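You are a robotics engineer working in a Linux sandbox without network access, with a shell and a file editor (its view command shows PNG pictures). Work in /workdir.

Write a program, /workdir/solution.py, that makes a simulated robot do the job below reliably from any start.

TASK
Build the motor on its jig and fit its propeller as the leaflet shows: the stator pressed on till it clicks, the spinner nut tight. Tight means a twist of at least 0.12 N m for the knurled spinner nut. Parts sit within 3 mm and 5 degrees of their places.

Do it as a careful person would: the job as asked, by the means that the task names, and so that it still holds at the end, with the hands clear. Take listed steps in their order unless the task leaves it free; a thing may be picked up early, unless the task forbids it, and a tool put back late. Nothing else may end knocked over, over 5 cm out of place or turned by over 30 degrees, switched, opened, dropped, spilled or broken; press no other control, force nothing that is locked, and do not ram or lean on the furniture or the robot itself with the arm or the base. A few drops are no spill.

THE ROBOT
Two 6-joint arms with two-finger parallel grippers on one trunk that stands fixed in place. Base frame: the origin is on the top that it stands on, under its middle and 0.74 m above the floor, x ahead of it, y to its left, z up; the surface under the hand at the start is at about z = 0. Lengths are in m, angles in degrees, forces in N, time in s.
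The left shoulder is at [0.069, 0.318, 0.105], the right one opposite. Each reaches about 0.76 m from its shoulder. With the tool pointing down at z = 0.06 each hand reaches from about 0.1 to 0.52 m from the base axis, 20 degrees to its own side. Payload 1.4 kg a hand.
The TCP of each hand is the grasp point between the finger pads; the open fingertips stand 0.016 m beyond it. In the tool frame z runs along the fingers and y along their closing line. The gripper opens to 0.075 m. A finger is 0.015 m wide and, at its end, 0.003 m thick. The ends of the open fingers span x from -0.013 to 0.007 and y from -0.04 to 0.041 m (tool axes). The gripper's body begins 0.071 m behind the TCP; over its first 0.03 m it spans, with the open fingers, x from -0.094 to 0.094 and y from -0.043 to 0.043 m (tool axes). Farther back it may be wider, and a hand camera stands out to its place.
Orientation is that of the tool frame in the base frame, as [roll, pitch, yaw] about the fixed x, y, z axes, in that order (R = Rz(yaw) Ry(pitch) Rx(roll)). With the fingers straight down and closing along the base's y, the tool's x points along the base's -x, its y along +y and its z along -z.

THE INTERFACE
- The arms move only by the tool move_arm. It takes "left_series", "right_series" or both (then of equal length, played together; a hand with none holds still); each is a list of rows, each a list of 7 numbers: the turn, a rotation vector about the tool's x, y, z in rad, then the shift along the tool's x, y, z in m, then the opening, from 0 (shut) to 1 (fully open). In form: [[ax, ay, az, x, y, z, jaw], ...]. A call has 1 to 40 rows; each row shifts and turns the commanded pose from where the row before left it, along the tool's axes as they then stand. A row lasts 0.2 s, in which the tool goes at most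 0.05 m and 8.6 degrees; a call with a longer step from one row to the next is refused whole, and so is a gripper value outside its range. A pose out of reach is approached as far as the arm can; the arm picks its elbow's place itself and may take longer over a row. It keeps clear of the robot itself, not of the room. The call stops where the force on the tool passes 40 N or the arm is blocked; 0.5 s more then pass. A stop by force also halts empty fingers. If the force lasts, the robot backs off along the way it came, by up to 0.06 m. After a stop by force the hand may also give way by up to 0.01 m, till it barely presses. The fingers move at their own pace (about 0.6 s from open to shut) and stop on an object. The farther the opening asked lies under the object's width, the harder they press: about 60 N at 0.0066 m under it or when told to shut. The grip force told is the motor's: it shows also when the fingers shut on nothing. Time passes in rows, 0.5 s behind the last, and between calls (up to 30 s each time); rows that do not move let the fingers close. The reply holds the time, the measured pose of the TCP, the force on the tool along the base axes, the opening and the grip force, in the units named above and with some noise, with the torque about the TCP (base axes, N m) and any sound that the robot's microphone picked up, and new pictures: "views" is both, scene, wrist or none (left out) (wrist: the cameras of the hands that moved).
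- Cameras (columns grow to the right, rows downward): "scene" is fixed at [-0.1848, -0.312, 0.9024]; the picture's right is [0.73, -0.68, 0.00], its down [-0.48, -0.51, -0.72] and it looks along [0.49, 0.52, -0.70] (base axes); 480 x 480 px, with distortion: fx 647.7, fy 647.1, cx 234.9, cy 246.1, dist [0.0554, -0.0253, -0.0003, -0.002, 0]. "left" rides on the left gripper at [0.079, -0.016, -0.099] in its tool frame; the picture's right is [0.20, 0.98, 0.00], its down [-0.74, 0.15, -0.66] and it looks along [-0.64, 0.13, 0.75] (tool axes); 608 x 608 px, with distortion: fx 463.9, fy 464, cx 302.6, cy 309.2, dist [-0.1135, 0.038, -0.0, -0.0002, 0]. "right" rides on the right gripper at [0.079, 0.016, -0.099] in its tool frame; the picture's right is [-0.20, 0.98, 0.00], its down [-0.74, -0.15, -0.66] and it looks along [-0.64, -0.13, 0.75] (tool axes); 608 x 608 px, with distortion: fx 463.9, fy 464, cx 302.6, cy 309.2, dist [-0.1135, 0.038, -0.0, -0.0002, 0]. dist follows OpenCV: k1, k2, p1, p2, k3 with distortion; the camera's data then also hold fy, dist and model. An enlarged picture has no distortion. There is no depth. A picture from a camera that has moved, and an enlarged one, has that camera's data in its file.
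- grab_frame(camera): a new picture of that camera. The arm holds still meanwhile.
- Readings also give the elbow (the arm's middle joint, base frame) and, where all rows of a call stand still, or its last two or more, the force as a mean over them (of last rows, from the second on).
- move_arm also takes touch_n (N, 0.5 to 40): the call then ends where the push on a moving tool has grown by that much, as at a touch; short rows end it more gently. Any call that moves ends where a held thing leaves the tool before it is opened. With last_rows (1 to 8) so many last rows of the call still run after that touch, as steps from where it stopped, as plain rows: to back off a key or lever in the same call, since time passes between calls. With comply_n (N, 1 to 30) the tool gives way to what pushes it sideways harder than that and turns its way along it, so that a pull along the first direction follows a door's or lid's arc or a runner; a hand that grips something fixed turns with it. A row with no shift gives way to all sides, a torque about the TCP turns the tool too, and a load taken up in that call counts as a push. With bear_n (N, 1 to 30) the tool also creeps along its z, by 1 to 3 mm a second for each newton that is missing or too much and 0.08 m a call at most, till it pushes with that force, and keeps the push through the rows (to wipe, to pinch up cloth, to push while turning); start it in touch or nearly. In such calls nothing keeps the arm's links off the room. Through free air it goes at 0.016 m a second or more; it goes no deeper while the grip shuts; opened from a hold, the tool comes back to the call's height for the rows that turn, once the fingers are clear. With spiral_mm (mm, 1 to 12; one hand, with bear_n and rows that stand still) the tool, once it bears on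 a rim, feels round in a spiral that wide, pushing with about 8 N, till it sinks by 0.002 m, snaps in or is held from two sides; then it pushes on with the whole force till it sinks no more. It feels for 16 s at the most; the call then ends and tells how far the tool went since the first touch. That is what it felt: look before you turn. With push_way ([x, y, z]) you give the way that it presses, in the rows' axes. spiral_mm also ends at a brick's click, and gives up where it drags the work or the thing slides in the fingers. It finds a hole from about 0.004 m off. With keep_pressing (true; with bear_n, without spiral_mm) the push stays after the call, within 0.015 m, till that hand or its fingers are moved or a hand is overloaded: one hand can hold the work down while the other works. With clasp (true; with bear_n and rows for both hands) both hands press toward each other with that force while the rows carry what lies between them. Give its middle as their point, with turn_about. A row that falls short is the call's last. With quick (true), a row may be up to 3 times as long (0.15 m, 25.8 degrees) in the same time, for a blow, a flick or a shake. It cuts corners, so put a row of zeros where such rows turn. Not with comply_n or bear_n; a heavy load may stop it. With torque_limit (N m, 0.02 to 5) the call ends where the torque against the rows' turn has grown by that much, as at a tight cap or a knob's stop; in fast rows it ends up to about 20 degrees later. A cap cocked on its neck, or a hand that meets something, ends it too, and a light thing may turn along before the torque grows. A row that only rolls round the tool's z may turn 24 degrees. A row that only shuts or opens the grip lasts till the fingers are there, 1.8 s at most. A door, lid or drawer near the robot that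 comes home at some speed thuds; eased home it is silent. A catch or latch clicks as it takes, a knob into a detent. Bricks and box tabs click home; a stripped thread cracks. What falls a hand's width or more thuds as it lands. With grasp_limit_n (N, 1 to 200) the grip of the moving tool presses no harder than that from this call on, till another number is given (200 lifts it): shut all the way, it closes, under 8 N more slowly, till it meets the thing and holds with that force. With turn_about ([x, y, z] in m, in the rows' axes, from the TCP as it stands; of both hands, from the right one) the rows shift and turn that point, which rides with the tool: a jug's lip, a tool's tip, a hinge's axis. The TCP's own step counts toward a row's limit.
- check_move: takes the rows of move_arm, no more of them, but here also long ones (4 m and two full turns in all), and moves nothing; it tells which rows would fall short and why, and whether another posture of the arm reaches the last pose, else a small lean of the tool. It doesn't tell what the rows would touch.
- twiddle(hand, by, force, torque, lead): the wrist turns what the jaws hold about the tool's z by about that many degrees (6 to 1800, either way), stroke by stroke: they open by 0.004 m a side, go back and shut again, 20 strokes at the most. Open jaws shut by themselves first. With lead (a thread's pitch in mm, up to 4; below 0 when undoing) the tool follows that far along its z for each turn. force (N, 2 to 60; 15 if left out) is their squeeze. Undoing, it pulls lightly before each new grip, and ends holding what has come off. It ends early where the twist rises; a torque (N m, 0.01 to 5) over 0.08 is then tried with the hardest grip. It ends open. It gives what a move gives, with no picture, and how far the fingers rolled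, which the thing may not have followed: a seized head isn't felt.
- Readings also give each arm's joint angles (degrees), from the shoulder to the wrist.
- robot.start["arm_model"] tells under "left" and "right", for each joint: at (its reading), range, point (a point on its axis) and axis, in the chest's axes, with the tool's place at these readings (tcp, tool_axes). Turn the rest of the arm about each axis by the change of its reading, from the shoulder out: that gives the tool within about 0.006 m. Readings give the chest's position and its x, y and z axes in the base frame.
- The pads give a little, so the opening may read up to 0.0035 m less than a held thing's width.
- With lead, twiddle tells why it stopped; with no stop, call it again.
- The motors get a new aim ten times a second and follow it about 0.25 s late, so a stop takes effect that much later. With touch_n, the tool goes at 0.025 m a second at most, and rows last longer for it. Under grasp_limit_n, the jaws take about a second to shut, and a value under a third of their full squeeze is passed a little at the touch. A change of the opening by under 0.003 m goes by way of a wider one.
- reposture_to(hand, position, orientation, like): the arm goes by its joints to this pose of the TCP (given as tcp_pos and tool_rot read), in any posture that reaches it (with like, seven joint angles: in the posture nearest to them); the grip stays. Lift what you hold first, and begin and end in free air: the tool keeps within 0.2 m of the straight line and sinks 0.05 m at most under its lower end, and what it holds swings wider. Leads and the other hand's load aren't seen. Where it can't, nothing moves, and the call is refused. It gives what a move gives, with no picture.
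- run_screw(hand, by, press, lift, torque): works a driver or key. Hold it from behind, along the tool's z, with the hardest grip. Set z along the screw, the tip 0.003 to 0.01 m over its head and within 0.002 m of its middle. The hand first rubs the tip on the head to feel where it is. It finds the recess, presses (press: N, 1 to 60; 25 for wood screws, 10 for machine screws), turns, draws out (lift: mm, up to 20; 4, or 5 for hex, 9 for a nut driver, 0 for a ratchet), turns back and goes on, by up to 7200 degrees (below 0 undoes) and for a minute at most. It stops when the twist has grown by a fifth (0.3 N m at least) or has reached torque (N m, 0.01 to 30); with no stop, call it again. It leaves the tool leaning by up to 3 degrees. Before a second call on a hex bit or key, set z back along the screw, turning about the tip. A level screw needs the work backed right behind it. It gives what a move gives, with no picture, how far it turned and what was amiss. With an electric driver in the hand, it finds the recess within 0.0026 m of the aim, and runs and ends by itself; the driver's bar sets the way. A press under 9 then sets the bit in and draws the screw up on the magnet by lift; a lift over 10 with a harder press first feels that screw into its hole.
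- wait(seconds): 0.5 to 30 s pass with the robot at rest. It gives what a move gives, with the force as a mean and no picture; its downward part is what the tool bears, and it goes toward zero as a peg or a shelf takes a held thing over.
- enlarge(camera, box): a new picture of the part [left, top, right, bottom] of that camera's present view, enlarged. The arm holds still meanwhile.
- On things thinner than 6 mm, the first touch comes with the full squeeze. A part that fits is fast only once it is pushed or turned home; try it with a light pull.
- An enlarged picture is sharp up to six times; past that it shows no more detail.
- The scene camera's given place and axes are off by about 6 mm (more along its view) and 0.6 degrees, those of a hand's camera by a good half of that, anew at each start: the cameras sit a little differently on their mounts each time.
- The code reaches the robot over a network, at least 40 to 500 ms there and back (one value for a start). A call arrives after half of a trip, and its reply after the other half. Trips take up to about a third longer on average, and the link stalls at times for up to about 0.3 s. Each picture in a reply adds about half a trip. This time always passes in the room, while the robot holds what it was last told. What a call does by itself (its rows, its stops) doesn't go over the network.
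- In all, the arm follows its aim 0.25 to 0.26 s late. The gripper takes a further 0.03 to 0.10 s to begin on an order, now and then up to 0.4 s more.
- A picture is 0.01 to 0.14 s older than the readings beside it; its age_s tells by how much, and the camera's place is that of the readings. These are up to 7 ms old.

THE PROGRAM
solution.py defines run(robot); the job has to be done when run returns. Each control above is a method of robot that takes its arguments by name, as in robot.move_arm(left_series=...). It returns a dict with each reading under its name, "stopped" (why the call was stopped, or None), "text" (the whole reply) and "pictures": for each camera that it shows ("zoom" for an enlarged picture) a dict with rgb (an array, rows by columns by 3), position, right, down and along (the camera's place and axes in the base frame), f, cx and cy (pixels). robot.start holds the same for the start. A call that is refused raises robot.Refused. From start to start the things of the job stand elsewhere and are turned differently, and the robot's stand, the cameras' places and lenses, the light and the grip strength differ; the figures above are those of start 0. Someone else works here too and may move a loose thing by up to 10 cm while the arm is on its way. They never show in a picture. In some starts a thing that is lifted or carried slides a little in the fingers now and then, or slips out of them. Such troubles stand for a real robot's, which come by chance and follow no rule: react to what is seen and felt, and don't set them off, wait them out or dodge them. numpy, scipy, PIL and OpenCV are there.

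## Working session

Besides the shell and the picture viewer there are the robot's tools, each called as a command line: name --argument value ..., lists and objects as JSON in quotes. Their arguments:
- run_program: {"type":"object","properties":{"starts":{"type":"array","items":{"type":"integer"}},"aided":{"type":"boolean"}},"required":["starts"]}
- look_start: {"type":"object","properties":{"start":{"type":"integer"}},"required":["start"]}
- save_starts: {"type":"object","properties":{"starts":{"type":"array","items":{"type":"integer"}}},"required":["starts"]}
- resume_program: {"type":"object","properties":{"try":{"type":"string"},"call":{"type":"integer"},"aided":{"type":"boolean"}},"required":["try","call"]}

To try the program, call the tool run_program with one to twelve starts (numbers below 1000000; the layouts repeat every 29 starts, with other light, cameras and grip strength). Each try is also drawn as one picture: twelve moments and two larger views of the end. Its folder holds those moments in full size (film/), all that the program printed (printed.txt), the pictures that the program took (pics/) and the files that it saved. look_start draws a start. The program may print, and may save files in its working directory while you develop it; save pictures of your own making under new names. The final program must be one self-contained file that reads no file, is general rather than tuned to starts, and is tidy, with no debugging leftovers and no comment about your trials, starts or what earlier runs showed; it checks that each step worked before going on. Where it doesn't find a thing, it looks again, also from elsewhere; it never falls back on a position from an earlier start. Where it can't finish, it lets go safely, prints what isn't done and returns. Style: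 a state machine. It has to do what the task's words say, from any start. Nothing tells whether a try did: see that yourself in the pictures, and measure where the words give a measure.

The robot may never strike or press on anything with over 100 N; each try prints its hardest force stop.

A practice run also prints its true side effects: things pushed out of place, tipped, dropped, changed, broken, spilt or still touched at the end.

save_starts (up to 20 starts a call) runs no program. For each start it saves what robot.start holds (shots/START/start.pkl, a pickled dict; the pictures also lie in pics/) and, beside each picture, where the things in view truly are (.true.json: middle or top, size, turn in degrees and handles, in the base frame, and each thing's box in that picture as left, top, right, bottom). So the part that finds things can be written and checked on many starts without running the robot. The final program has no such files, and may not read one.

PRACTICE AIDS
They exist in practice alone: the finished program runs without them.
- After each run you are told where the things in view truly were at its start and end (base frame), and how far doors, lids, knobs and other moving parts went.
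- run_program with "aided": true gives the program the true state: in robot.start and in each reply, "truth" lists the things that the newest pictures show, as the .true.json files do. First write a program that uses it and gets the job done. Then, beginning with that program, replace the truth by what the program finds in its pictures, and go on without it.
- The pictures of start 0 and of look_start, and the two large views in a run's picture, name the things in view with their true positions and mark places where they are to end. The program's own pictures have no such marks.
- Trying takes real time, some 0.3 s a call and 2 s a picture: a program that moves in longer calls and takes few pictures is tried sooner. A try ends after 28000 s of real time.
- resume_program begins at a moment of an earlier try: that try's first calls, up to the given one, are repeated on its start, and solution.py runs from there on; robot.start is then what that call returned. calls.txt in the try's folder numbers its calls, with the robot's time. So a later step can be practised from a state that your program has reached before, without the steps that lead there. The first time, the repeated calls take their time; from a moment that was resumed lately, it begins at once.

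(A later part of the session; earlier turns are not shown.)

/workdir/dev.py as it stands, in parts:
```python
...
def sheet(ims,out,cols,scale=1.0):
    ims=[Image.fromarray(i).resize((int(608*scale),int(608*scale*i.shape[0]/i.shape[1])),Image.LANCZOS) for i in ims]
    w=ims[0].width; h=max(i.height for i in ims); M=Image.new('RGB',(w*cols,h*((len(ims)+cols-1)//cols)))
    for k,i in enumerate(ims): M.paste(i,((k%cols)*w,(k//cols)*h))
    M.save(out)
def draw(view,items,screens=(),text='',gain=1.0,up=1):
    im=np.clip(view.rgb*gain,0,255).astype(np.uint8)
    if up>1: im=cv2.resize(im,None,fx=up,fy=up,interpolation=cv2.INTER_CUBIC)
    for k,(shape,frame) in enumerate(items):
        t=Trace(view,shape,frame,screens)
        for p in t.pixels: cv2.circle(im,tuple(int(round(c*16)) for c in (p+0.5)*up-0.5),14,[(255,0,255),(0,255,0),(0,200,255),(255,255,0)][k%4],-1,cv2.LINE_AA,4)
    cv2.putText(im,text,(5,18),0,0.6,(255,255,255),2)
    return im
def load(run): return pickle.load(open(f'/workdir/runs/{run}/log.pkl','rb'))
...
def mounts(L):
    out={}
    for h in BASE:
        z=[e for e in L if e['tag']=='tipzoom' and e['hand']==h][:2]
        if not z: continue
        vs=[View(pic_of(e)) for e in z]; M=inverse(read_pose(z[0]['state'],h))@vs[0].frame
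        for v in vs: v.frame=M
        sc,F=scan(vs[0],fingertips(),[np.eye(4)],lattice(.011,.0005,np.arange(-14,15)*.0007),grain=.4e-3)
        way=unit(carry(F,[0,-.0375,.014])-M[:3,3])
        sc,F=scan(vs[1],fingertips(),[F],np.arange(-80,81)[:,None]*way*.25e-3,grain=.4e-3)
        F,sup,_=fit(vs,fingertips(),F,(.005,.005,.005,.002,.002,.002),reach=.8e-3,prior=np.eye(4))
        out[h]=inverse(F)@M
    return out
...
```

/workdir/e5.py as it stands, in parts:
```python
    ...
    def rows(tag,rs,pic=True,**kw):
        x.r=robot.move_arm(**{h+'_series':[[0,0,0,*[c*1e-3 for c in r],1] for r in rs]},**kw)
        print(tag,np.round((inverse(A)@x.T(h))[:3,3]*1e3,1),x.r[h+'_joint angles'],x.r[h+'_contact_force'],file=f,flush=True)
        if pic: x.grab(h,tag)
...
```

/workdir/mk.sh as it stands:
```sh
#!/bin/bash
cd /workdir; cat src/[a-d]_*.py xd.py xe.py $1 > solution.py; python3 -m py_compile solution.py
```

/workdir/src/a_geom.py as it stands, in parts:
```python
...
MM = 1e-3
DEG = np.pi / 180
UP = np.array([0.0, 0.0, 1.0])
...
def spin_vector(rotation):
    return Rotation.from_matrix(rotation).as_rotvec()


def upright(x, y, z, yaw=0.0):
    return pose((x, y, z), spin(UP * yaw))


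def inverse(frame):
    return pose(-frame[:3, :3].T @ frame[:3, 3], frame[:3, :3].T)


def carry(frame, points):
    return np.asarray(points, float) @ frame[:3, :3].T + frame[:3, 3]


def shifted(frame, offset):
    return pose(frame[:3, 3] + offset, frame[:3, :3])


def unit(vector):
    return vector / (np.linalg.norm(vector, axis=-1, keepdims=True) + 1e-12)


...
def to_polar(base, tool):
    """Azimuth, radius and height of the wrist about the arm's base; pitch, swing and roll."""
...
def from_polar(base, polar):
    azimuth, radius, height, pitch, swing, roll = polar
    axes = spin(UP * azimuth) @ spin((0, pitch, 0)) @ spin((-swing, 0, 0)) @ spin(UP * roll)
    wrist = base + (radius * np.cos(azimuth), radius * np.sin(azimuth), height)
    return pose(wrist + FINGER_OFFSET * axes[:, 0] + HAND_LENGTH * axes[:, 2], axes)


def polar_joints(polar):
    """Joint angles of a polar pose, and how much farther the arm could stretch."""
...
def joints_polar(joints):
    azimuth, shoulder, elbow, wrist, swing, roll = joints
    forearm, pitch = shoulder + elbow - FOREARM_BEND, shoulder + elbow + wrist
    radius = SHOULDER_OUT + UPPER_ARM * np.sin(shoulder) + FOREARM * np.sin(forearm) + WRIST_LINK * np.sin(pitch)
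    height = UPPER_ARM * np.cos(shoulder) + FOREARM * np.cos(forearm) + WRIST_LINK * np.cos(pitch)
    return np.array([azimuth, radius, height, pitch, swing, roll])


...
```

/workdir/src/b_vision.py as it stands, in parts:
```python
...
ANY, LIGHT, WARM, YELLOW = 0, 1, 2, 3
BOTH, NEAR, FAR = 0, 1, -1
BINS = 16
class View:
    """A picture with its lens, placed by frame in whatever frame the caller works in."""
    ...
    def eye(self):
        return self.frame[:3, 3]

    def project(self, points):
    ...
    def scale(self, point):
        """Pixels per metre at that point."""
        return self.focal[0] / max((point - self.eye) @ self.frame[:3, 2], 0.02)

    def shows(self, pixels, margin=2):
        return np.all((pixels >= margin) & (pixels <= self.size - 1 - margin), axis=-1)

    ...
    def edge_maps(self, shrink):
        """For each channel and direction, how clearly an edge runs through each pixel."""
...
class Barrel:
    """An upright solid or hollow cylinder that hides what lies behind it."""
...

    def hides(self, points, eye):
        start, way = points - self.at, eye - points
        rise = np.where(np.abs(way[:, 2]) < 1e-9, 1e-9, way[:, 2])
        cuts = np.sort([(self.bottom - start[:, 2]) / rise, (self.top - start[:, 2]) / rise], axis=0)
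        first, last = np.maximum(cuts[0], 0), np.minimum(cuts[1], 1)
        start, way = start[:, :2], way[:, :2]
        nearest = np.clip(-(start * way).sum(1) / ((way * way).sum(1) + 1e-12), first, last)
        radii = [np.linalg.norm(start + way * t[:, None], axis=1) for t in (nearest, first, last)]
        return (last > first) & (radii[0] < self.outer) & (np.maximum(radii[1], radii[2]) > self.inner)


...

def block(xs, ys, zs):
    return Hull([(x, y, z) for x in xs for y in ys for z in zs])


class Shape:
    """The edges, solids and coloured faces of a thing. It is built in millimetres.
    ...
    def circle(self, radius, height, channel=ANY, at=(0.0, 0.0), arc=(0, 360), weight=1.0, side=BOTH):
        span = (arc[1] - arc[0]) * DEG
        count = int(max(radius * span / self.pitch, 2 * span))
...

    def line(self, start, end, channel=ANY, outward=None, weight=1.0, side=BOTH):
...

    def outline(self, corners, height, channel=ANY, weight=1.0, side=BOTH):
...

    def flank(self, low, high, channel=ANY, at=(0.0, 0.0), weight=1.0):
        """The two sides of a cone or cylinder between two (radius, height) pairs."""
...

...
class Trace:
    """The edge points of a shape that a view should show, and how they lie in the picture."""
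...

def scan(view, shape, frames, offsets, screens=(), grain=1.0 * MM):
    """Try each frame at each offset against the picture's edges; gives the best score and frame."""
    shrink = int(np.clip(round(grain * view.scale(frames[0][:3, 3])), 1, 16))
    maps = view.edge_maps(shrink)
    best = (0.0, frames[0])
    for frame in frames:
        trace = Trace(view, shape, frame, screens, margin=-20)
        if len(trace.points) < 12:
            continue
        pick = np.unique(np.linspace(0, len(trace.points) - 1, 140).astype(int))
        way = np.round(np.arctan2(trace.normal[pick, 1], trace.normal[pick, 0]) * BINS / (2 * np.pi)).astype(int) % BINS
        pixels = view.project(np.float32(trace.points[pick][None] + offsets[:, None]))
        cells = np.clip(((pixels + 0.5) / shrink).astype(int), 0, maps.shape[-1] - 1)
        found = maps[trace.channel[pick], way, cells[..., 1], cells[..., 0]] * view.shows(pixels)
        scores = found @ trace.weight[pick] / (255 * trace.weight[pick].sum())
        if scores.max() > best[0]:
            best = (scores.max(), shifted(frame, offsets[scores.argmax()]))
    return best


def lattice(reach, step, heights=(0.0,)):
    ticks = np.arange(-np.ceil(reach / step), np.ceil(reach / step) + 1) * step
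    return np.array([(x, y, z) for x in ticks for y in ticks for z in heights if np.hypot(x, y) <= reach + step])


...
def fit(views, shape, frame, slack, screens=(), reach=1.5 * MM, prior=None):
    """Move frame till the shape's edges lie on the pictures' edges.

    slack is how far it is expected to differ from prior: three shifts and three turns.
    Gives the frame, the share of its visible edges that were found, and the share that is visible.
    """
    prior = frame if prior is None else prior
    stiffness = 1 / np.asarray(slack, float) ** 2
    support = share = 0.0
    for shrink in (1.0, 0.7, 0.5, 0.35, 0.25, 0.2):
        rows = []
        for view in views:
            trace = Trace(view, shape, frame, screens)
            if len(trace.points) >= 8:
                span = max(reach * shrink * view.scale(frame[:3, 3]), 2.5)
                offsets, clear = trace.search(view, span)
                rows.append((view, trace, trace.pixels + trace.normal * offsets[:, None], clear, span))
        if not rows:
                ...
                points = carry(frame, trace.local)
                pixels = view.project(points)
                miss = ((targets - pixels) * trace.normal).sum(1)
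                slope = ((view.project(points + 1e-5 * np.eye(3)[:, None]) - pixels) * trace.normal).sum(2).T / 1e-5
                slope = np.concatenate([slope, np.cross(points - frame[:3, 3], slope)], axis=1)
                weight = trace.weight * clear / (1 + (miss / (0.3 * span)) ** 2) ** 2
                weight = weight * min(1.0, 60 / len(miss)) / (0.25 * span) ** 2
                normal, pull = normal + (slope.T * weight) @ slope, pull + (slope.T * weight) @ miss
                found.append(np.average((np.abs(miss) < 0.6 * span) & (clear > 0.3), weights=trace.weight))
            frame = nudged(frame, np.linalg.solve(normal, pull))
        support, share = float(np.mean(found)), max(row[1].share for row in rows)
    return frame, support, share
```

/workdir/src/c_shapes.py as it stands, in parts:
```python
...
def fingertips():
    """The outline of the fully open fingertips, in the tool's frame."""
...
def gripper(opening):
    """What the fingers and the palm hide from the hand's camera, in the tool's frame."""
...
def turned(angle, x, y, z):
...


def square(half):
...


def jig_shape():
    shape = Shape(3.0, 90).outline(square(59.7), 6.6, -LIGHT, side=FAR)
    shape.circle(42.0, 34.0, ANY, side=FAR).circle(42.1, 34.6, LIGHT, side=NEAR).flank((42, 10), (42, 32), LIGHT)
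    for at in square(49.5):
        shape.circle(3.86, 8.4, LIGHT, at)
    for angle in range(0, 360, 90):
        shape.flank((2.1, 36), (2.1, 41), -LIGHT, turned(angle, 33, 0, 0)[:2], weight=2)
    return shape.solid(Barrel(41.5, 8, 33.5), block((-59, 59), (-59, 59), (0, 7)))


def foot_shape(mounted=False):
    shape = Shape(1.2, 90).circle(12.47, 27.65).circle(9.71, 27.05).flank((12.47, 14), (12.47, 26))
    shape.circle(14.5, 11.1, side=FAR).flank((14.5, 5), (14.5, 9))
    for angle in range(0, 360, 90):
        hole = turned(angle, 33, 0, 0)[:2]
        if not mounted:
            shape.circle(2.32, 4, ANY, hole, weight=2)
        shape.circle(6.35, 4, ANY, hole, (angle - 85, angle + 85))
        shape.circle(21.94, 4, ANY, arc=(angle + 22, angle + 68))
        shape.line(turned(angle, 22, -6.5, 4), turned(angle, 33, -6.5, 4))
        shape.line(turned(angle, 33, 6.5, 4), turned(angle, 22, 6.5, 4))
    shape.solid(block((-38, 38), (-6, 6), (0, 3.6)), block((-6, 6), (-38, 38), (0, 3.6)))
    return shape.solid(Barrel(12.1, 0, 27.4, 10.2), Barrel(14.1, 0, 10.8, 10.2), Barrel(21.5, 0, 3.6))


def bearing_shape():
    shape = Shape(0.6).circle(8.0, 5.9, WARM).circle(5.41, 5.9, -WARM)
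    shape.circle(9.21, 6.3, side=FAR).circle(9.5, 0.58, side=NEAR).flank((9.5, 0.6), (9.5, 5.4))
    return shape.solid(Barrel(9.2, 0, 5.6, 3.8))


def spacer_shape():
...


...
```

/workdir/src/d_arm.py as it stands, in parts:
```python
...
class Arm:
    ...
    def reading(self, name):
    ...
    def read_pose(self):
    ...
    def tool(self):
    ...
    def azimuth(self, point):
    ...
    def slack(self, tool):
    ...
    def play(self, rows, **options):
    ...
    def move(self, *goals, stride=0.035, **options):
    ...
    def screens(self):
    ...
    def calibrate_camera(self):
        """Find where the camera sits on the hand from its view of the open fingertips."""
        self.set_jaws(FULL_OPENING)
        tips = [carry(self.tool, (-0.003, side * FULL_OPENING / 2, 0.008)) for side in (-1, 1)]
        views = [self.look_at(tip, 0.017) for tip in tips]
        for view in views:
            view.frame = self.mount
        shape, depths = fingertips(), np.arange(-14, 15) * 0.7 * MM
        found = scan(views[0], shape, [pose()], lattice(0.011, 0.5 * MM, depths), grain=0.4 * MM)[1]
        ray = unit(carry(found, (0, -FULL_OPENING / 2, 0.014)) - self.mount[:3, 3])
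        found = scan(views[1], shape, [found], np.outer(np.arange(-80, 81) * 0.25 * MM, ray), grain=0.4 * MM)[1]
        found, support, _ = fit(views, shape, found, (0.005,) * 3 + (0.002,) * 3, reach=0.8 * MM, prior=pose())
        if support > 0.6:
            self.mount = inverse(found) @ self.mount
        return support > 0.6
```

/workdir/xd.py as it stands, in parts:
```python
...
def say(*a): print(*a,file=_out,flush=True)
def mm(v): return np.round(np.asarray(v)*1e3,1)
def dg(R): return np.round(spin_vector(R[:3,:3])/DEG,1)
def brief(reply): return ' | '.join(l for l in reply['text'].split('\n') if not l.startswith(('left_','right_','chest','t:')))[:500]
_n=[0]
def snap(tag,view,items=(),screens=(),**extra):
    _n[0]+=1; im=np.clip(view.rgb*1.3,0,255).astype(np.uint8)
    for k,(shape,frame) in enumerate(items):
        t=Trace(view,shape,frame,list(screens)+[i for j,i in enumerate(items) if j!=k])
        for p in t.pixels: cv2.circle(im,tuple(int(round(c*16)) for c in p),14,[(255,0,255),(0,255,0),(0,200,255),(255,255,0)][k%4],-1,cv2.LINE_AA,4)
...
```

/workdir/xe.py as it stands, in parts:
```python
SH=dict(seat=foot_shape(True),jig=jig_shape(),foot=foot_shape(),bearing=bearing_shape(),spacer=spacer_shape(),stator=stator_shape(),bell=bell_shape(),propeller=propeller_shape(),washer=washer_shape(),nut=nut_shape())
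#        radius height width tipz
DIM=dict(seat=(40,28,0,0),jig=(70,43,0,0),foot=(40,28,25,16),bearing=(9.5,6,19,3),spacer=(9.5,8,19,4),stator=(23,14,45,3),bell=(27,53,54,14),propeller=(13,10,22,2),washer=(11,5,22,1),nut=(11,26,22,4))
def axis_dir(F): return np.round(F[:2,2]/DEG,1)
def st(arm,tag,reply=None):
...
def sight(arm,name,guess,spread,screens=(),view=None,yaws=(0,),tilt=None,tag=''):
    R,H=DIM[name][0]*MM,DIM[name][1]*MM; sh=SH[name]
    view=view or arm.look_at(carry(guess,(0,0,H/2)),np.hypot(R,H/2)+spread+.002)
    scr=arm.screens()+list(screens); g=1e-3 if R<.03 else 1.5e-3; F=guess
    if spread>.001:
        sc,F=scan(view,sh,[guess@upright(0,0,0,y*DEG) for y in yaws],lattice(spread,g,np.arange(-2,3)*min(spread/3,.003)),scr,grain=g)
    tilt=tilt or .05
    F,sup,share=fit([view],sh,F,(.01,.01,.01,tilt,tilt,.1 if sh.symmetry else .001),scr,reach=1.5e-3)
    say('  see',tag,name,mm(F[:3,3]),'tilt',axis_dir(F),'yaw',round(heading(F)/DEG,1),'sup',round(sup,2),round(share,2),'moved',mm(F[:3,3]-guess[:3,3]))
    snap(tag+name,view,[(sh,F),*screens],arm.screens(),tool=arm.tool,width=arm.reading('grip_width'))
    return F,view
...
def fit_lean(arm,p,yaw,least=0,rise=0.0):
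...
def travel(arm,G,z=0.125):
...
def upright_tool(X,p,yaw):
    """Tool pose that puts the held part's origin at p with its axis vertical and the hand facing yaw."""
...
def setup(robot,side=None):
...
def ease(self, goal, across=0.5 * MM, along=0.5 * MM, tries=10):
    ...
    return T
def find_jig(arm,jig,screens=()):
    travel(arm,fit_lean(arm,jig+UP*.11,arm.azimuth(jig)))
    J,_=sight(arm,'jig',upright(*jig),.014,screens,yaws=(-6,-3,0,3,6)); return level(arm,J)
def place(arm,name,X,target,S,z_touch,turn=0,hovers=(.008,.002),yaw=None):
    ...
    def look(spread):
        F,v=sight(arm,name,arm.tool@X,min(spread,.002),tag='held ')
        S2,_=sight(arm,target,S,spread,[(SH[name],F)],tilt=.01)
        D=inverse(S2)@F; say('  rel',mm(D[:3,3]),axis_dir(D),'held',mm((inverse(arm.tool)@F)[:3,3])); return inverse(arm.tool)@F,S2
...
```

View /workdir/v/a.png

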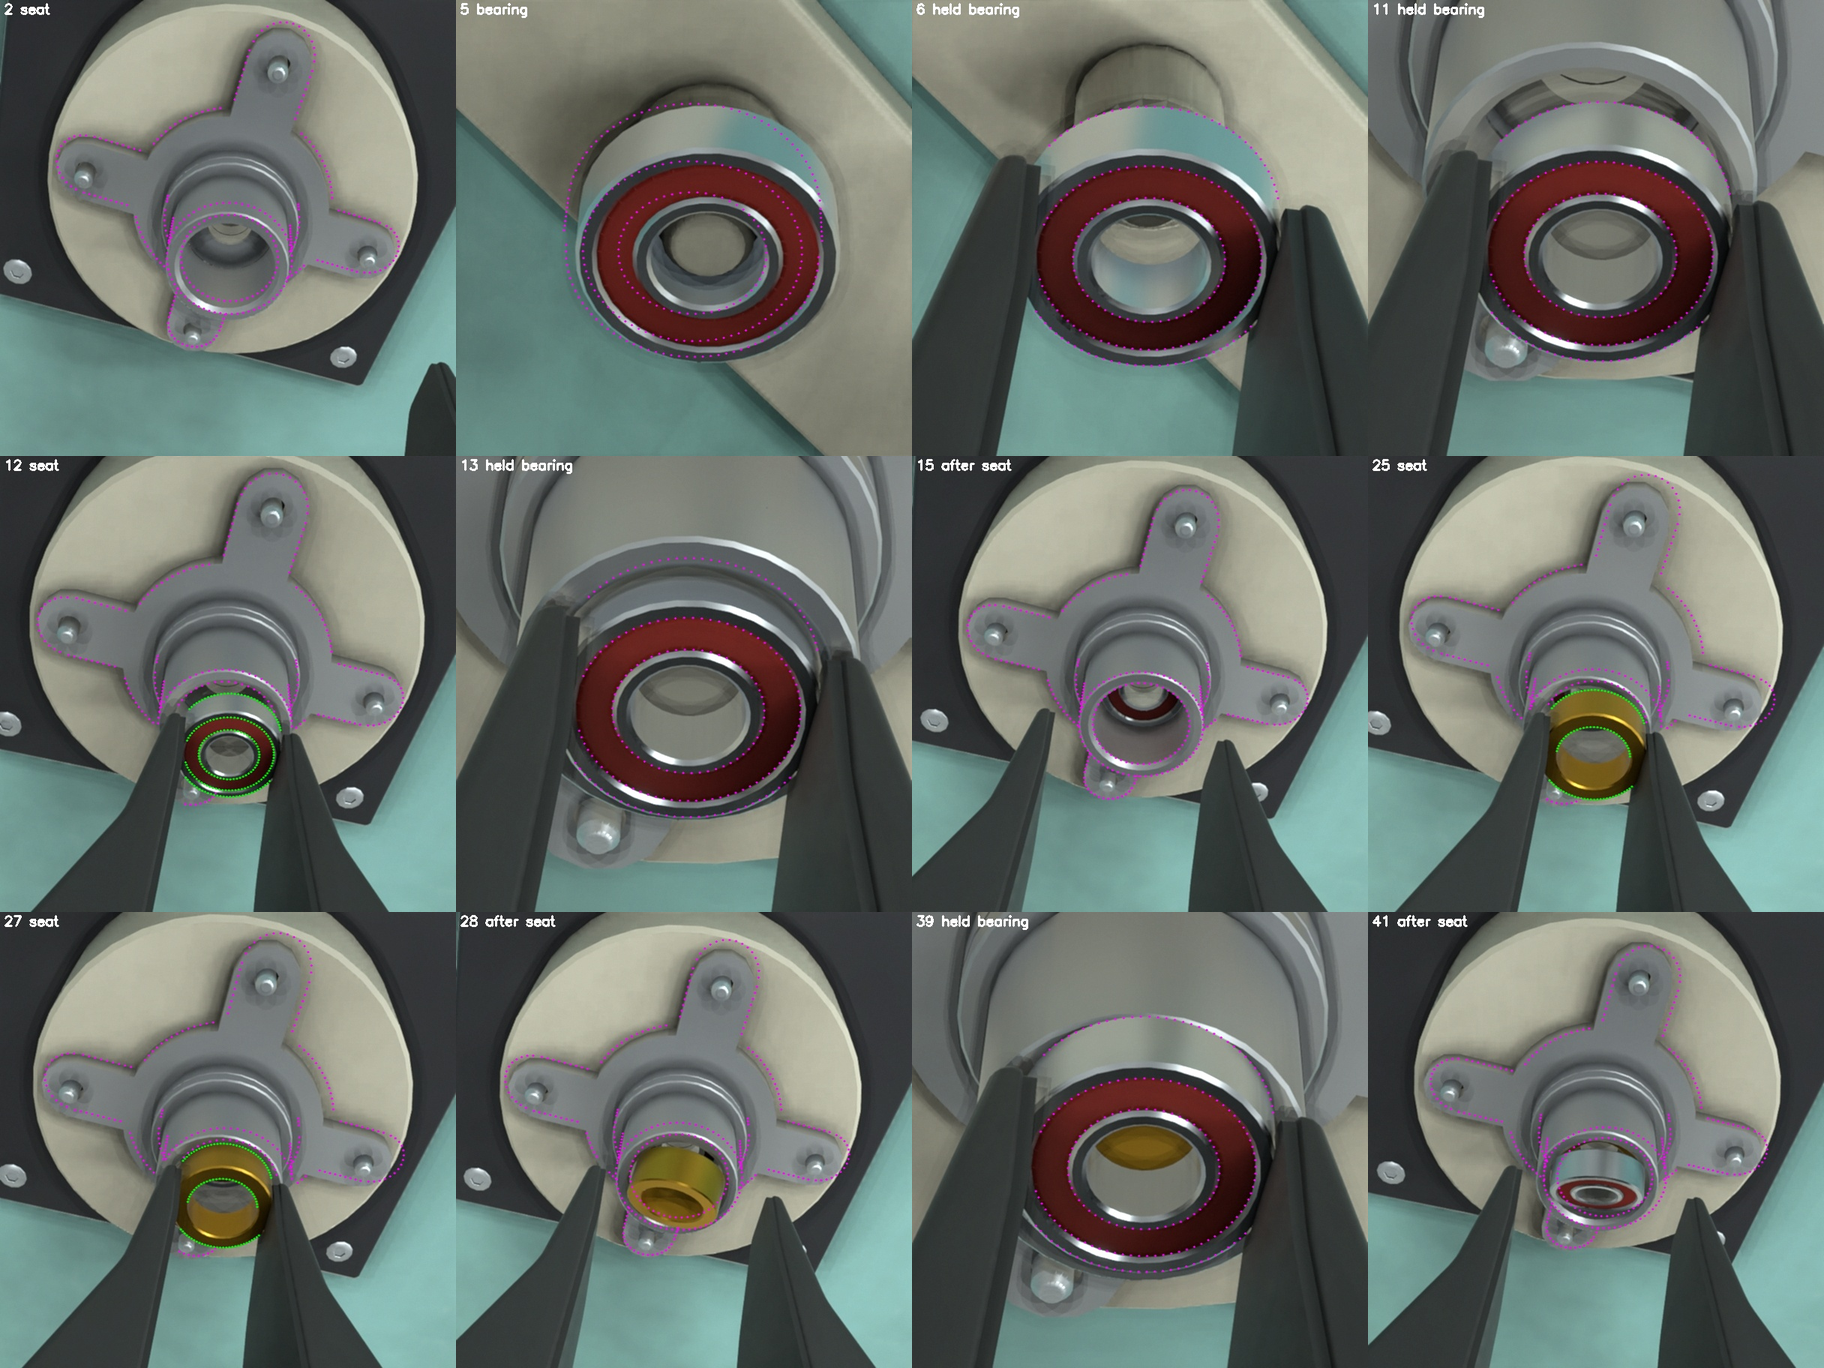

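```bash
cd /workdir && python3 - <<'E'
s=open('src/b_vision.py').read()
a=s.index("def scan("); b=s.index("def lattice(")
s=s[:a]+'''def scan(view, shape, frames, offsets, screens=(), grain=1.0 * MM, count=1):
    """Try each frame at each offset against the picture's edges; gives the best few that lie apart."""
    shrink = int(np.clip(round(grain * view.scale(frames[0][:3, 3])), 1, 16))
    maps, table = view.edge_maps(shrink), np.zeros((len(frames), len(offsets)))
    for row, frame in zip(table, frames):
        trace = Trace(view, shape, frame, screens, margin=-20)
        if len(trace.points) < 12:
            continue
        pick = np.unique(np.linspace(0, len(trace.points) - 1, 140).astype(int))
        way = np.round(np.arctan2(trace.normal[pick, 1], trace.normal[pick, 0]) * BINS / (2 * np.pi)).astype(int) % BINS
        pixels = view.project(np.float32(trace.points[pick][None] + offsets[:, None]))
        cells = np.clip(((pixels + 0.5) / shrink).astype(int), 0, maps.shape[-1] - 1)
        found = maps[trace.channel[pick], way, cells[..., 1], cells[..., 0]] * view.shows(pixels)
        row[:] = found @ trace.weight[pick] / (255 * trace.weight[pick].sum())
    best, spots = [], view.project(frames[0][:3, 3] + offsets)
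    for _ in range(count):
        row, column = np.unravel_index(table.argmax(), table.shape)
        best.append(shifted(frames[row], offsets[column]))
        table[row, np.linalg.norm(spots - spots[column], axis=1) < 1.6 * shrink] = 0
    return best


'''+s[b:]
s=s.replace('''    support = share = 0.0
    for shrink in (1.0, 0.7, 0.5, 0.35, 0.25, 0.2):''','''    support = share = 0.0
    for shrink in (1.0, 1.0, 0.7, 0.5, 0.35, 0.25, 0.2):''')
s=s.replace("found.append(np.average((np.abs(miss) < 0.6 * span) & (clear > 0.3), weights=trace.weight))",
 "close = np.exp(-0.5 * (miss / max(0.15 * MM * view.scale(frame[:3, 3]), 0.8)) ** 2)\n                found.append(np.average(close * np.minimum(2 * clear, 1), weights=trace.weight))")
s=s.replace("Gives the frame, the share of its visible edges that were found, and the share that is visible.","Gives the frame, how well its visible edges were found (0 to 1), and the share that is visible.")
s+='''

def locate(view, shape, guesses, spread, slack, screens=()):
    """Search for the shape within spread of the guessed frames, then fit it."""
    origin = guesses[0][:3, 3]
    grain = float(np.clip(shape.radius / 25, spread / 16, max(spread / 16, 1.5 * MM)))
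    rung = grain * np.linalg.norm(view.eye - origin) / shape.radius
    depths = np.outer(np.arange(-round(slack[2] / rung), round(slack[2] / rung) + 1) * rung, unit(view.eye - origin))
    offsets = (lattice(spread, grain)[None] + depths[:, None]).reshape(-1, 3)
    starts = scan(view, shape, guesses, offsets, screens, grain, count=3)
    return max((fit([view], shape, start, slack, screens, 1.5 * grain) for start in starts), key=lambda found: found[1])
'''
s=s.replace('''    def hides(self, points, eye):
        hidden = np.zeros(len(points), bool)
        for solid in self.solids:''','''    def include(self, other, lift):
        """Take over the edges and solids of another shape, raised by lift."""
        self.edges += [rows + np.eye(12)[2] * lift * MM for rows in other.edges]
        self.flanks += [(ends + (0, lift * MM), *rest) for ends, *rest in other.flanks]
        return self.solid(Raised(other, lift))

    @property
    def radius(self):
        return max(np.hypot(rows[:, 0], rows[:, 1]).max() for rows in self.edges)

    def hides(self, points, eye):
        hidden = np.zeros(len(points), bool)
        for solid in self.solids:''')
s=s.replace('''def block(xs''','''class Raised:
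    """The solids of a shape, raised by some millimetres."""

    def __init__(self, shape, lift):
        self.shape, self.lift = shape, UP * lift * MM

    def hides(self, points, eye):
        return self.shape.hides(points - self.lift, eye - self.lift)


def block(xs''')
open('src/b_vision.py','w').write(s)
s=open('src/d_arm.py').read()
s=s.replace("grain=0.4 * MM)[1]","grain=0.4 * MM)[0]").replace("support > 0.6","support > 0.5")
open('src/d_arm.py','w').write(s)
s=open('dev.py').read()
s=s.replace("sc,F=scan(vs[0],fingertips(),[np.eye(4)],lattice(.011,.0005,np.arange(-14,15)*.0007),grain=.4e-3)","F,=scan(vs[0],fingertips(),[np.eye(4)],lattice(.011,.0005,np.arange(-14,15)*.0007),grain=.4e-3)").replace("sc,F=scan(vs[1]","F,=scan(vs[1]")
s+='''
def mm(v): return np.round(np.asarray(v)*1e3,1)
def snapview(f):
    d=pickle.load(open(f,'rb'))
    v=View(dict(rgb=d['rgb'],f=d['focal'][0],fy=d['focal'][1],cx=d['centre'][0]+.5,cy=d['centre'][1]+.5,dist=d['dist']),d['frame'])
    return v,d,([(gripper(d['width']),d['tool'])] if 'tool' in d else [])
def snaps(run,word=''): return [f[:f.rindex('/')+5]+'.pkl' for f in sorted(glob.glob(f'/workdir/runs/{run}/s*{word}.jpg'))]
'''
open('dev.py','w').write(s)
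s=open('src/c_shapes.py').read()
a=s.index("def jig_shape"); b=s.index("def bearing_shape")
s=s[:a]+'''def jig_shape():
    shape = Shape(2.5, 90).outline(square(59.7), 6.6, -LIGHT, side=FAR).flank((42, 10), (42, 32), YELLOW)
    shape.circle(42.0, 34.0, YELLOW, side=FAR).circle(42.1, 34.6, LIGHT, side=NEAR, weight=0.5)
    shape.circle(42.0, 8.0, LIGHT, side=NEAR)
    for at in square(49.5):
        shape.circle(3.86, 8.4, LIGHT, at)
    for angle in range(0, 360, 90):
        shape.flank((2.1, 36), (2.1, 41), -YELLOW, turned(angle, 33, 0, 0)[:2])
    return shape.solid(Barrel(41.5, 8, 33.5), block((-59, 59), (-59, 59), (0, 7)))


def foot_shape(rim=ANY, holes=True):
    shape = Shape(1.5, 90).circle(12.47, 27.65).circle(9.71, 27.05).flank((12.47, 14), (12.47, 26))
    shape.circle(14.5, 11.1, side=FAR).flank((14.5, 5), (14.5, 9))
    for angle in range(0, 360, 90):
        hole = turned(angle, 33, 0, 0)[:2]
        if holes:
            shape.circle(2.32, 4, ANY, hole, weight=2)
        shape.circle(6.35, 4, rim, hole, (angle - 85, angle + 85)).circle(21.94, 4, rim, arc=(angle + 22, angle + 68))
        shape.line(turned(angle, 22, -6.5, 4), turned(angle, 33, -6.5, 4), rim)
        shape.line(turned(angle, 33, 6.5, 4), turned(angle, 22, 6.5, 4), rim)
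    shape.solid(block((-38, 38), (-6, 6), (0, 3.6)), block((-6, 6), (-38, 38), (0, 3.6)))
    return shape.solid(Barrel(12.1, 0, 27.4, 10.2), Barrel(14.1, 0, 10.8, 10.2), Barrel(21.5, 0, 3.6))


def seat_shape():
    return jig_shape().include(foot_shape(-YELLOW, holes=False), 35)


'''+s[b:]
open('src/c_shapes.py','w').write(s)
E
cat > t11.py <<'E'
exec(open('dev.py').read())
rng=np.random.default_rng(0); S=seat_shape(); ims=[]
for f in snaps('011_start0','seat'):
    v,d,scr=snapview(f); out=[]
    if len(d['frames'])>1: scr.append((spacer_shape(),d['frames'][1]))
    for k in range(4):
        G=upright(.3315+rng.normal()*.002,.296+rng.normal()*.002,.0005+rng.normal()*.002,(-4.4+rng.normal())*DEG); t=time.time()
        F,sup,sh=locate(v,S,[G],.007,(.004,.004,.004,.01,.01,.03),scr); out.append(np.r_[mm(carry(F,(0,0,.063))),sup])
    out=np.array(out); print(f[-8:],np.round(out.mean(0),2),np.round(out.std(0),2),np.round(F[:2,2]/DEG,1),round(time.time()-t,2))
    ims.append(draw(v,[(S,F)],scr,f[-8:],1.3))
sheet([ims[i] for i in(0,3,5,9,11,15)],'v/a.png',3,1)
E
python3 t11.py
```

```text
s002.pkl [331.9  294.9   63.15   0.72] [0.   0.   0.05 0.  ] [-0.2 -0.1] 0.09
s008.pkl [331.8  296.5   63.1    0.73] [0. 0. 0. 0.] [ 0.  -0.1] 0.09
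s010.pkl [331.8  296.8   63.1    0.72] [0. 0. 0. 0.] [ 0.  -0.1] 0.08
s012.pkl [331.52 295.9   63.5    0.73] [0.04 0.   0.   0.  ] [-0. -0.] 0.08
s014.pkl [332.1  296.5   63.2    0.71] [0. 0. 0. 0.] [0.2 0.2] 0.08
s015.pkl [332.   296.6   63.5    0.73] [0. 0. 0. 0.] [0.2 0.2] 0.08
s021.pkl [332.   296.7   63.2    0.78] [0. 0. 0. 0.] [0.3 0.3] 0.09
s023.pkl [331.8  295.7   63.2    0.74] [0. 0. 0. 0.] [0.2 0.3] 0.08
s025.pkl [331.9  295.6   63.1    0.72] [0. 0. 0. 0.] [0.2 0.2] 0.08
s027.pkl [332.32 295.5   62.7    0.71] [0.04 0.   0.   0.  ] [0.1 0.2] 0.08
s028.pkl [331.6  295.4   63.4    0.68] [0. 0. 0. 0.] [0.3 0.2] 0.08
s034.pkl [332.2  295.2   63.5    0.74] [0. 0. 0. 0.] [0.2 0.1] 0.08
s036.pkl [332.2  295.8   63.1    0.72] [0. 0. 0. 0.] [0.3 0. ] 0.08
s038.pkl [332.1  296.    63.4    0.73] [0. 0. 0. 0.] [0.3 0.1] 0.08
s040.pkl [332.4  296.1   62.92   0.71] [0.   0.   0.04 0.  ] [0.2 0.1] 0.08
s041.pkl [332.1 295.9  63.3   0.7] [0. 0. 0. 0.] [0.3 0.1] 0.08
```

View /workdir/v/a.png

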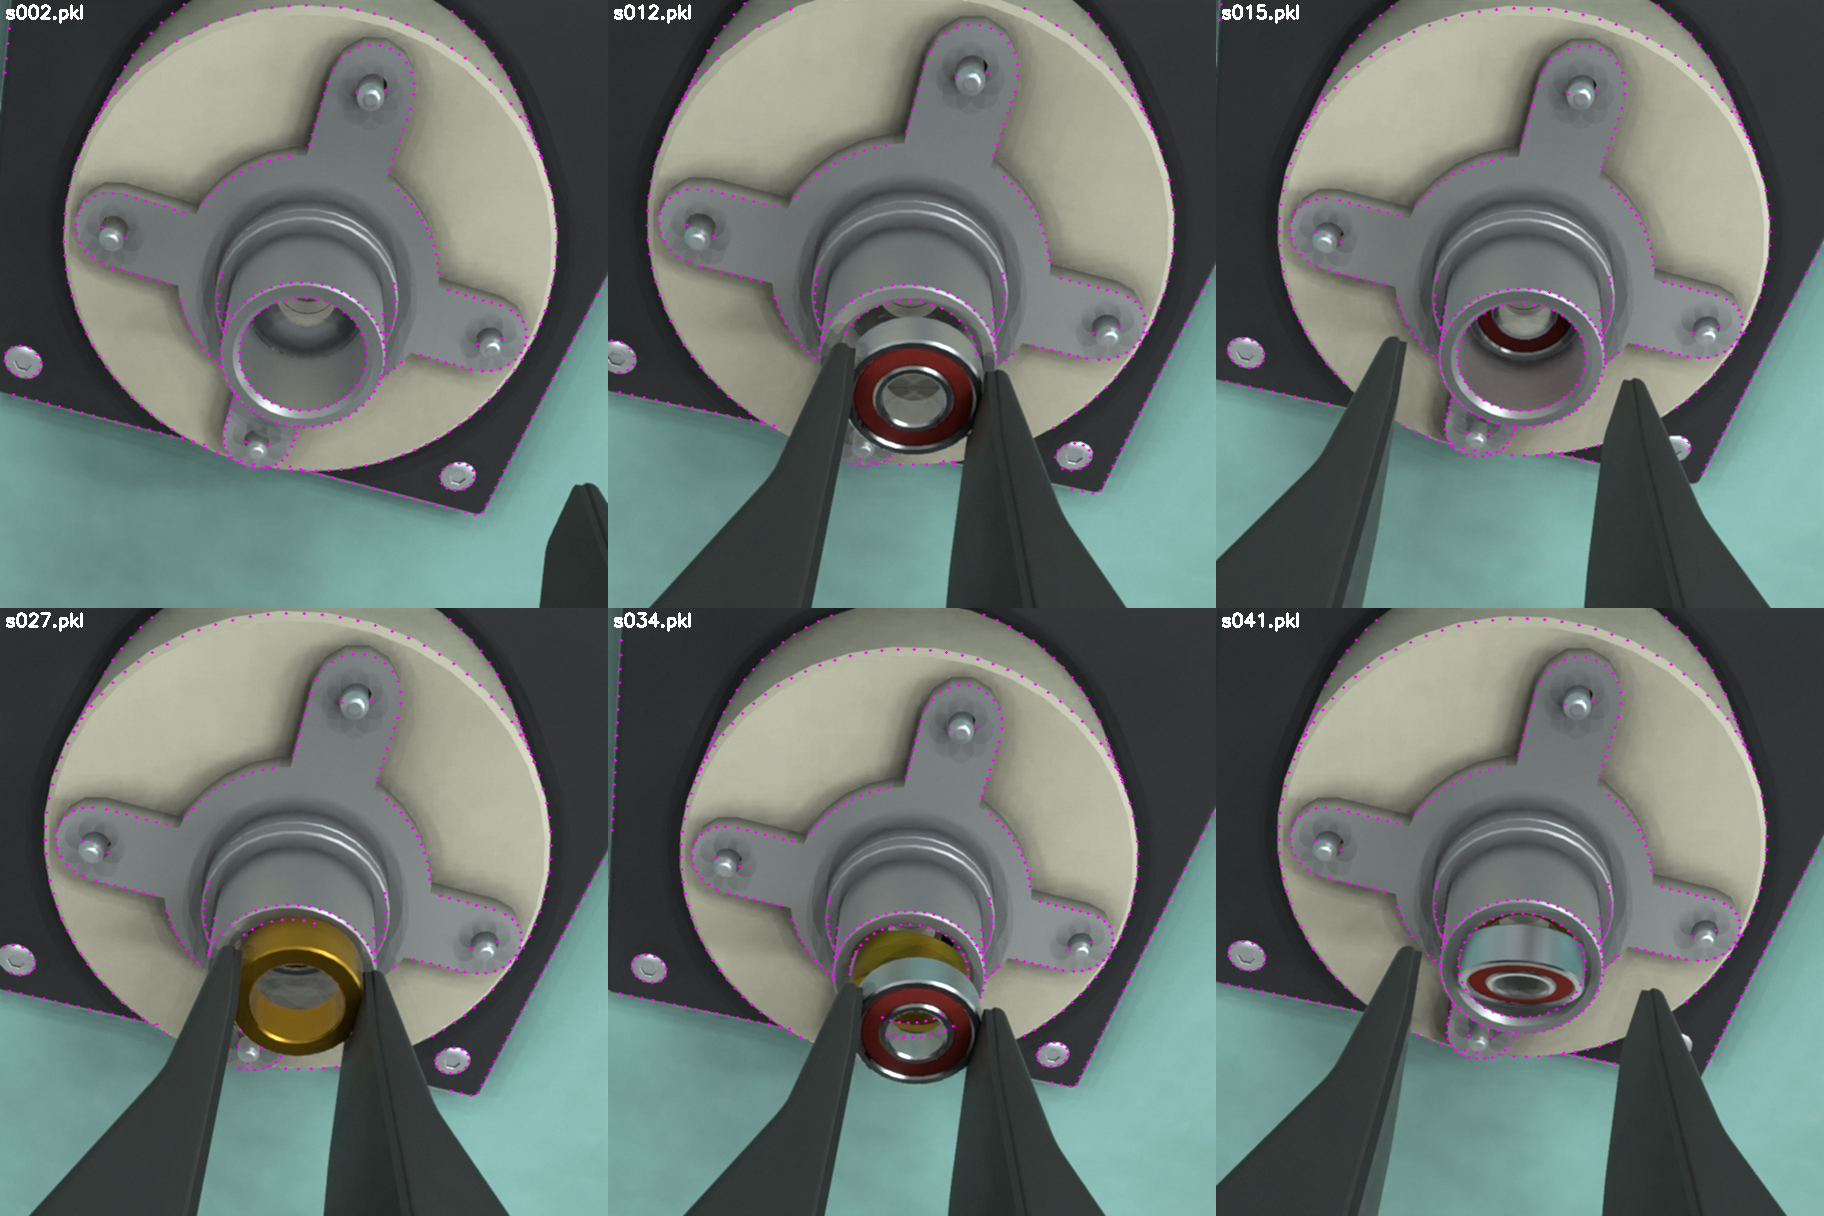

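```bash
cd /workdir && python3 - <<'E'
s=open('xe.py').read()
a=s.index("    scr=arm.screens()+list(screens)"); b=s.index("    say('  see'")
s=s[:a]+'''    scr=arm.screens()+list(screens); tilt=tilt or .05; spread=max(spread,.002)
    F,sup,share=locate(view,sh,[guess@upright(0,0,0,y*DEG) for y in yaws],spread,(.006,.006,min(spread,.006),tilt,tilt,.05 if sh.symmetry else .001),scr)
'''+s[b:]
s=s.replace("seat=foot_shape(True)","seat=seat_shape()").replace("seat=(40,28,0,0)","seat=(48,63,0,0)")
s=s.replace("def axis_dir","""def scaled(sh,k):
    sh.edges=[r*np.r_[k,k,k,np.ones(9)] for r in sh.edges]; sh.flanks=[(e*k,*r) for e,*r in sh.flanks]
scaled(SH['bearing'],.992); scaled(SH['spacer'],.988); scaled(SH['washer'],.99)
def axis_dir""")
s=s.replace("""def find_jig(arm,jig,screens=()):""","""def find_jig(arm,jig,screens=(),name='jig'):""").replace("J,_=sight(arm,'jig',upright(*jig),.014,screens","J,_=sight(arm,name,upright(*jig),.014,screens")
s=s.replace("        S2,_=sight(arm,target,S,spread,[(SH[name],F)],tilt=.01)","        S2,_=sight(arm,target,S,spread,[(SH[name],F)],tilt=.02)")
open('xe.py','w').write(s)
s=open('xd.py').read()
s=s.replace("if not l.startswith(('left_','right_','chest','t:')))","if not l.startswith(('left_','right_','chest','t:')) and 'joints allow' not in l)")
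open('xd.py','w').write(s)
E
cat > e8.py <<'E'
def run(robot):
    link,arm=setup(robot); jig=np.array([.328,.3,0])
    S=find_jig(arm,jig,name='seat'); name='bearing'
    X=pick(arm,name,upright(.368,.509,.014))
    travel(arm,upright_tool(X,carry(S,(0,0,.075)),0),.135)
    def rel(tag):
        nonlocal X,S
        F,v=sight(arm,name,arm.tool@X,0,tag='held '); X=inverse(arm.tool)@F; S,_=sight(arm,'seat',S,.003,[(SH[name],F)],tilt=.02); D=inverse(S)@F
        say('REL',tag,mm(D[:3,3]-UP*.063),axis_dir(D),'held',mm(X[:3,3]),axis_dir(X))
    rel('first')
    for k,(r_,a,sp) in enumerate([(1.5,0,4),(1.5,90,4),(1.5,180,4),(1.5,270,4),(2.5,45,4),(2.5,135,6),(2.5,225,6),(2.5,315,6),(0,0,6),(0,0,8)]):
        G=upright_tool(X,carry(S,(r_*MM*np.cos(a*DEG),r_*MM*np.sin(a*DEG),.066)),0)
        arm.move(G); arm.ease(G,.7*MM,1.5*MM,5); rel(f'hover {k}'); t=link.state['t']
        r=arm.play([np.zeros(6)]*3,bear_n=8,spiral_mm=sp); st(arm,f'SPIRAL {sp} dt {link.state["t"]-t:.1f}',r); rel('after')
        arm.move(shifted(arm.tool,UP*.016))
E
./mk.sh e8.py
```

```text
(no output)
```

resume_program --try "010_start0" --call 55 --aided true

```text
start 0: the program ran to its end; ended at 320 s after 141 calls; force stops 0; side effects: motor bearing1 is still touched; picture: runs/012_start0/film.png
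truly, at the start (base frame, m): motor foot middle [0.279, 0.699, 0.014], turned 156.0 degrees; ball bearing middle [0.368, 0.613, 0.017], turned -90.0 degrees; ball bearing middle [0.368, 0.509, 0.017], turned -90.0 degrees; brass spacer middle [0.368, 0.561, 0.018], turned -90.0 degrees; rotor bell middle [0.292, 0.454, 0.027], turned -116.0 degrees; black propeller middle [0.388, 0.03, 0.019], turned -90.0 degrees; red washer middle [0.368, 0.457, 0.017], turned -90.0 degrees; copper wound stator middle [0.218, 0.225, 0.007], turned -7.0 degrees; knurled spinner nut middle [0.467, 0.105, 0.013], turned 108.0 degrees; sticky notes middle [0.658, -0.17, 0.005], turned -78.0 degrees; ear defenders middle [0.618, 0.78, 0.041], turned -70.0 degrees
truly, at the end (base frame, m): motor foot middle [0.328, 0.3, 0.049], turned 90.0 degrees; ball bearing middle [0.34, 0.297, 0.066], turned -128.0 degrees; brass spacer middle [0.368, 0.561, 0.018], turned -90.0 degrees; rotor bell middle [0.292, 0.454, 0.027], turned -116.0 degrees; black propeller middle [0.388, 0.03, 0.019], turned -90.0 degrees; red washer middle [0.368, 0.457, 0.017], turned -90.0 degrees; copper wound stator middle [0.218, 0.225, 0.007], turned -7.0 degrees; knurled spinner nut middle [0.467, 0.105, 0.013], turned 108.0 degrees; leaflet middle [0.614, 0.332, 0.133], turned -96.0 degrees; sticky notes middle [0.658, -0.17, 0.005], turned -78.0 degrees
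```

```bash
cd /workdir && d=$(ls -d runs/* | tail -1); echo $d; grep -E "^(REL|SPIRAL)" $d/out.txt | cut -c1-250
```

```text
runs/012_start0
REL first [-0.9 -0.7 13.4] [-0.  -0.4] held [ 0.1 -0.1 18.2] [ 0.  -0.2]
REL hover 0 [2.1 0.2 1.1] [ 0.2 -0.1] held [ 0.  -0.1 18.2] [ 0.  -0.2]
SPIRAL 4 dt 17.9 t 102.0 p [334.7 296.1  81. ] F [-0.7, 0.0, 11.2] T [0.02, -0.08, 0.0] w 17.1 60.0 the left tool went since the first touch: [0.0, 0.0004, -0.0001]
REL after [2.3 0.4 0.4] [-1.   0.7] held [-0.1 -0.2 18.2] [ 1.3 -0.2]
REL hover 1 [0.4 1.1 2.2] [-0.  -0.3] held [-0.2 -0.1 18.3] [ 1.5 -0.2]
SPIRAL 4 dt 18.3 t 125.0 p [332.2 297.   77.5] F [-1.0, -1.2, 11.0] T [0.01, -0.03, -0.02] w 17.1 59.9 the left tool went since the first touch: [-0.0001, 0.0003, 0.0001]
REL after [-0.1  0.2 -3.1] [-0.8  1.2] held [-0.2 -0.1 18.5] [1.4 0.1]
REL hover 2 [-0.9  1.   2.1] [-0.2 -1. ] held [-0.2 -0.1 18.3] [ 1.5 -0.3]
SPIRAL 4 dt 18.4 t 147.2 p [332.6 297.6  77.6] F [1.0, -0.8, 11.2] T [0.03, -0.01, 0.01] w 17.1 59.7 the left tool went since the first touch: [-0.0001, 0.0003, 0.0]
REL after [-0.2  0.2 -3. ] [-0.4  0.3] held [-0.1 -0.2 18.3] [ 1.3 -0. ]
REL hover 3 [ 0.8 -0.   3.1] [-1.  -0.6] held [-0.1 -0.1 18.3] [ 1.5 -0.1]
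SPIRAL 4 dt 18.4 t 171.2 p [331.8 295.9  77.6] F [1.4, 0.4, 10.5] T [-0.04, 0.05, -0.02] w 17.1 60.1 the left tool went since the first touch: [-0.0005, 0.0001, 0.0]
REL after [-0.5 -0.1 -3.1] [-2.1 -0.2] held [-0.1 -0.2 18.3] [ 1.3 -0. ]
REL hover 4 [3.1 1.3 1.8] [-0.6 -0.6] held [-0.1 -0.1 18.3] [ 1.5 -0.3]
SPIRAL 4 dt 18.0 t 195.5 p [335.2 297.4  81. ] F [1.1, 0.6, 11.0] T [0.04, 0.0, 0.05] w 17.1 59.6 the left tool went since the first touch: [0.0001, 0.0006, 0.0]
REL after [2.1 1.6 0.2] [-0.6 -0. ] held [-0.2 -0.1 18.3] [ 2.2 -0.2]
REL hover 5 [-1.5  2.2  2.1] [-0.3 -0.6] held [-0.2 -0.1 18.3] [ 2.2 -0.3]
SPIRAL 6 dt 18.3 t 220.2 p [335.2 296.6  81.2] F [0.6, 1.8, 10.6] T [-0.01, -0.01, -0.02] w 17.1 60.2 the left tool went since the first touch: [0.0009, -0.0003, 0.0001]
REL after [1.3 2.4 0.3] [ 1.6 -1.9] held [-0.3 -0.1 18.4] [ 2.3 -0.4]
REL hover 6 [-1.6 -2.7  2.9] [-0.3 -0.4] held [-0.2 -0.1 18.3] [ 2.2 -0.4]
SPIRAL 6 dt 18.2 t 244.1 p [335.5 291.8  81.1] F [-2.0, 2.4, 11.3] T [-0.11, -0.08, 0.02] w 17.1 60.0 the left tool went since the first touch: [0.0009, -0.0003, 0.0002]
REL after [ 1.6 -2.5  0.3] [ 1.2 -1.6] held [-0.3 -0.1 18.4] [ 2.8 -0.3]
REL hover 7 [ 1.7 -3.3  1.1] [ 0.  -0.3] held [-0.2 -0.1 18.2] [ 2.8 -0.2]
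SPIRAL 6 dt 18.1 t 268.6 p [338.7 291.4  81. ] F [-1.0, 1.8, 11.1] T [-0.11, -0.03, 0.01] w 17.0 60.2 the left tool went since the first touch: [0.0008, -0.0002, 0.0002]
REL after [ 4.5 -3.   0.4] [ 1.4 -1.5] held [-0.3 -0.1 18.3] [ 3.2 -0.2]
REL hover 8 [ 1.3 -0.5  1.5] [-0.4 -0.5] held [-0.3 -0.1 18.3] [ 3.2 -0.2]
SPIRAL 6 dt 18.4 t 293.5 p [338.5 294.2  81.1] F [-1.8, 2.8, 11.1] T [-0.12, -0.06, 0.0] w 17.0 59.9 the left tool went since the first touch: [0.0008, -0.0001, 0.0002]
REL after [ 4.4 -0.1  0.4] [ 0.7 -1.6] held [-0.3 -0.1 18.2] [ 3.6 -0.2]
REL hover 9 [ 0.5 -0.5  2. ] [-0.3 -0.5] held [-0.3 -0.1 18.2] [ 3.7 -0.2]
SPIRAL 8 dt 18.3 t 318.3 p [338.1 294.1  81. ] F [-1.4, 3.2, 11.5] T [-0.12, -0.06, 0.0] w 17.0 59.9 the left tool went since the first touch: [0.0009, -0.0001, 0.0002]
REL after [ 3.7 -0.3  0.4] [ 1.1 -1.4] held [-0.4 -0.1 18.2] [ 4.2 -0.2]
```

```bash
cd /workdir && cat > e9.py <<'E'
def run(robot):
    T={t['name'].split()[-1]:t for t in robot.start['truth']}
    jig=np.array(T['propeller']['centre'])+[-0.06,0.27,-0.019]
    link,arm=setup(robot,'left' if jig[1]>0 else 'right')
    travel(arm,fit_lean(arm,jig+UP*.1,arm.azimuth(jig)))
    J,_=sight(arm,'jig',upright(*jig),.014,yaws=(-6,-3,0,3,6))
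    def joints(T): return polar_joints(to_polar(arm.base,T))[0]
    def tool(q): return from_polar(arm.base,joints_polar(q))
    q0=joints(arm.read_pose()); c=q0.copy(); rec=[]
    way=np.array([1,1,-1,1,1,1])
    def step(d,rows=1,look=True):
        nonlocal c,J
        D=inverse(tool(c))@tool(c+d/rows); c=c+d
        arm.play([[*spin_vector(D[:3,:3]),*D[:3,3]]]*rows)
        Tt=np.eye(4)
        if look:
            J,_,_=locate(arm.look(),SH['jig'],[J],.004,(.004,.004,.003,.02,.02,.05),arm.screens()); Tt=inverse(J)@arm.tool
        rec.append((c-q0,joints(arm.read_pose())-q0,arm.reading('contact_force'),arm.reading('wrist_torque'),Tt,arm.read_pose()))
    for sg,n in((1,12),(-1,26),(1,26),(-1,26)):
        for k in range(n): step(way*sg*.12*DEG)
    for sg,n in((1,7),(-1,7),(1,7),(-1,7)):
        for k in range(n): step(way*sg*.5*DEG,look=False)
    for k in range(8): step(way*(-1)**k*3*DEG,2,look=False)
    pickle.dump(rec,open('rec.pkl','wb'))
E
./mk.sh e9.py; python3 -c "import matplotlib; print(matplotlib.__version__)"
```

```text
Traceback (most recent call last):
  File "<string>", line 1, in <module>
    import matplotlib; print(matplotlib.__version__)
    ^^^^^^^^^^^^^^^^^
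ModuleNotFoundError: No module named 'matplotlib'
```

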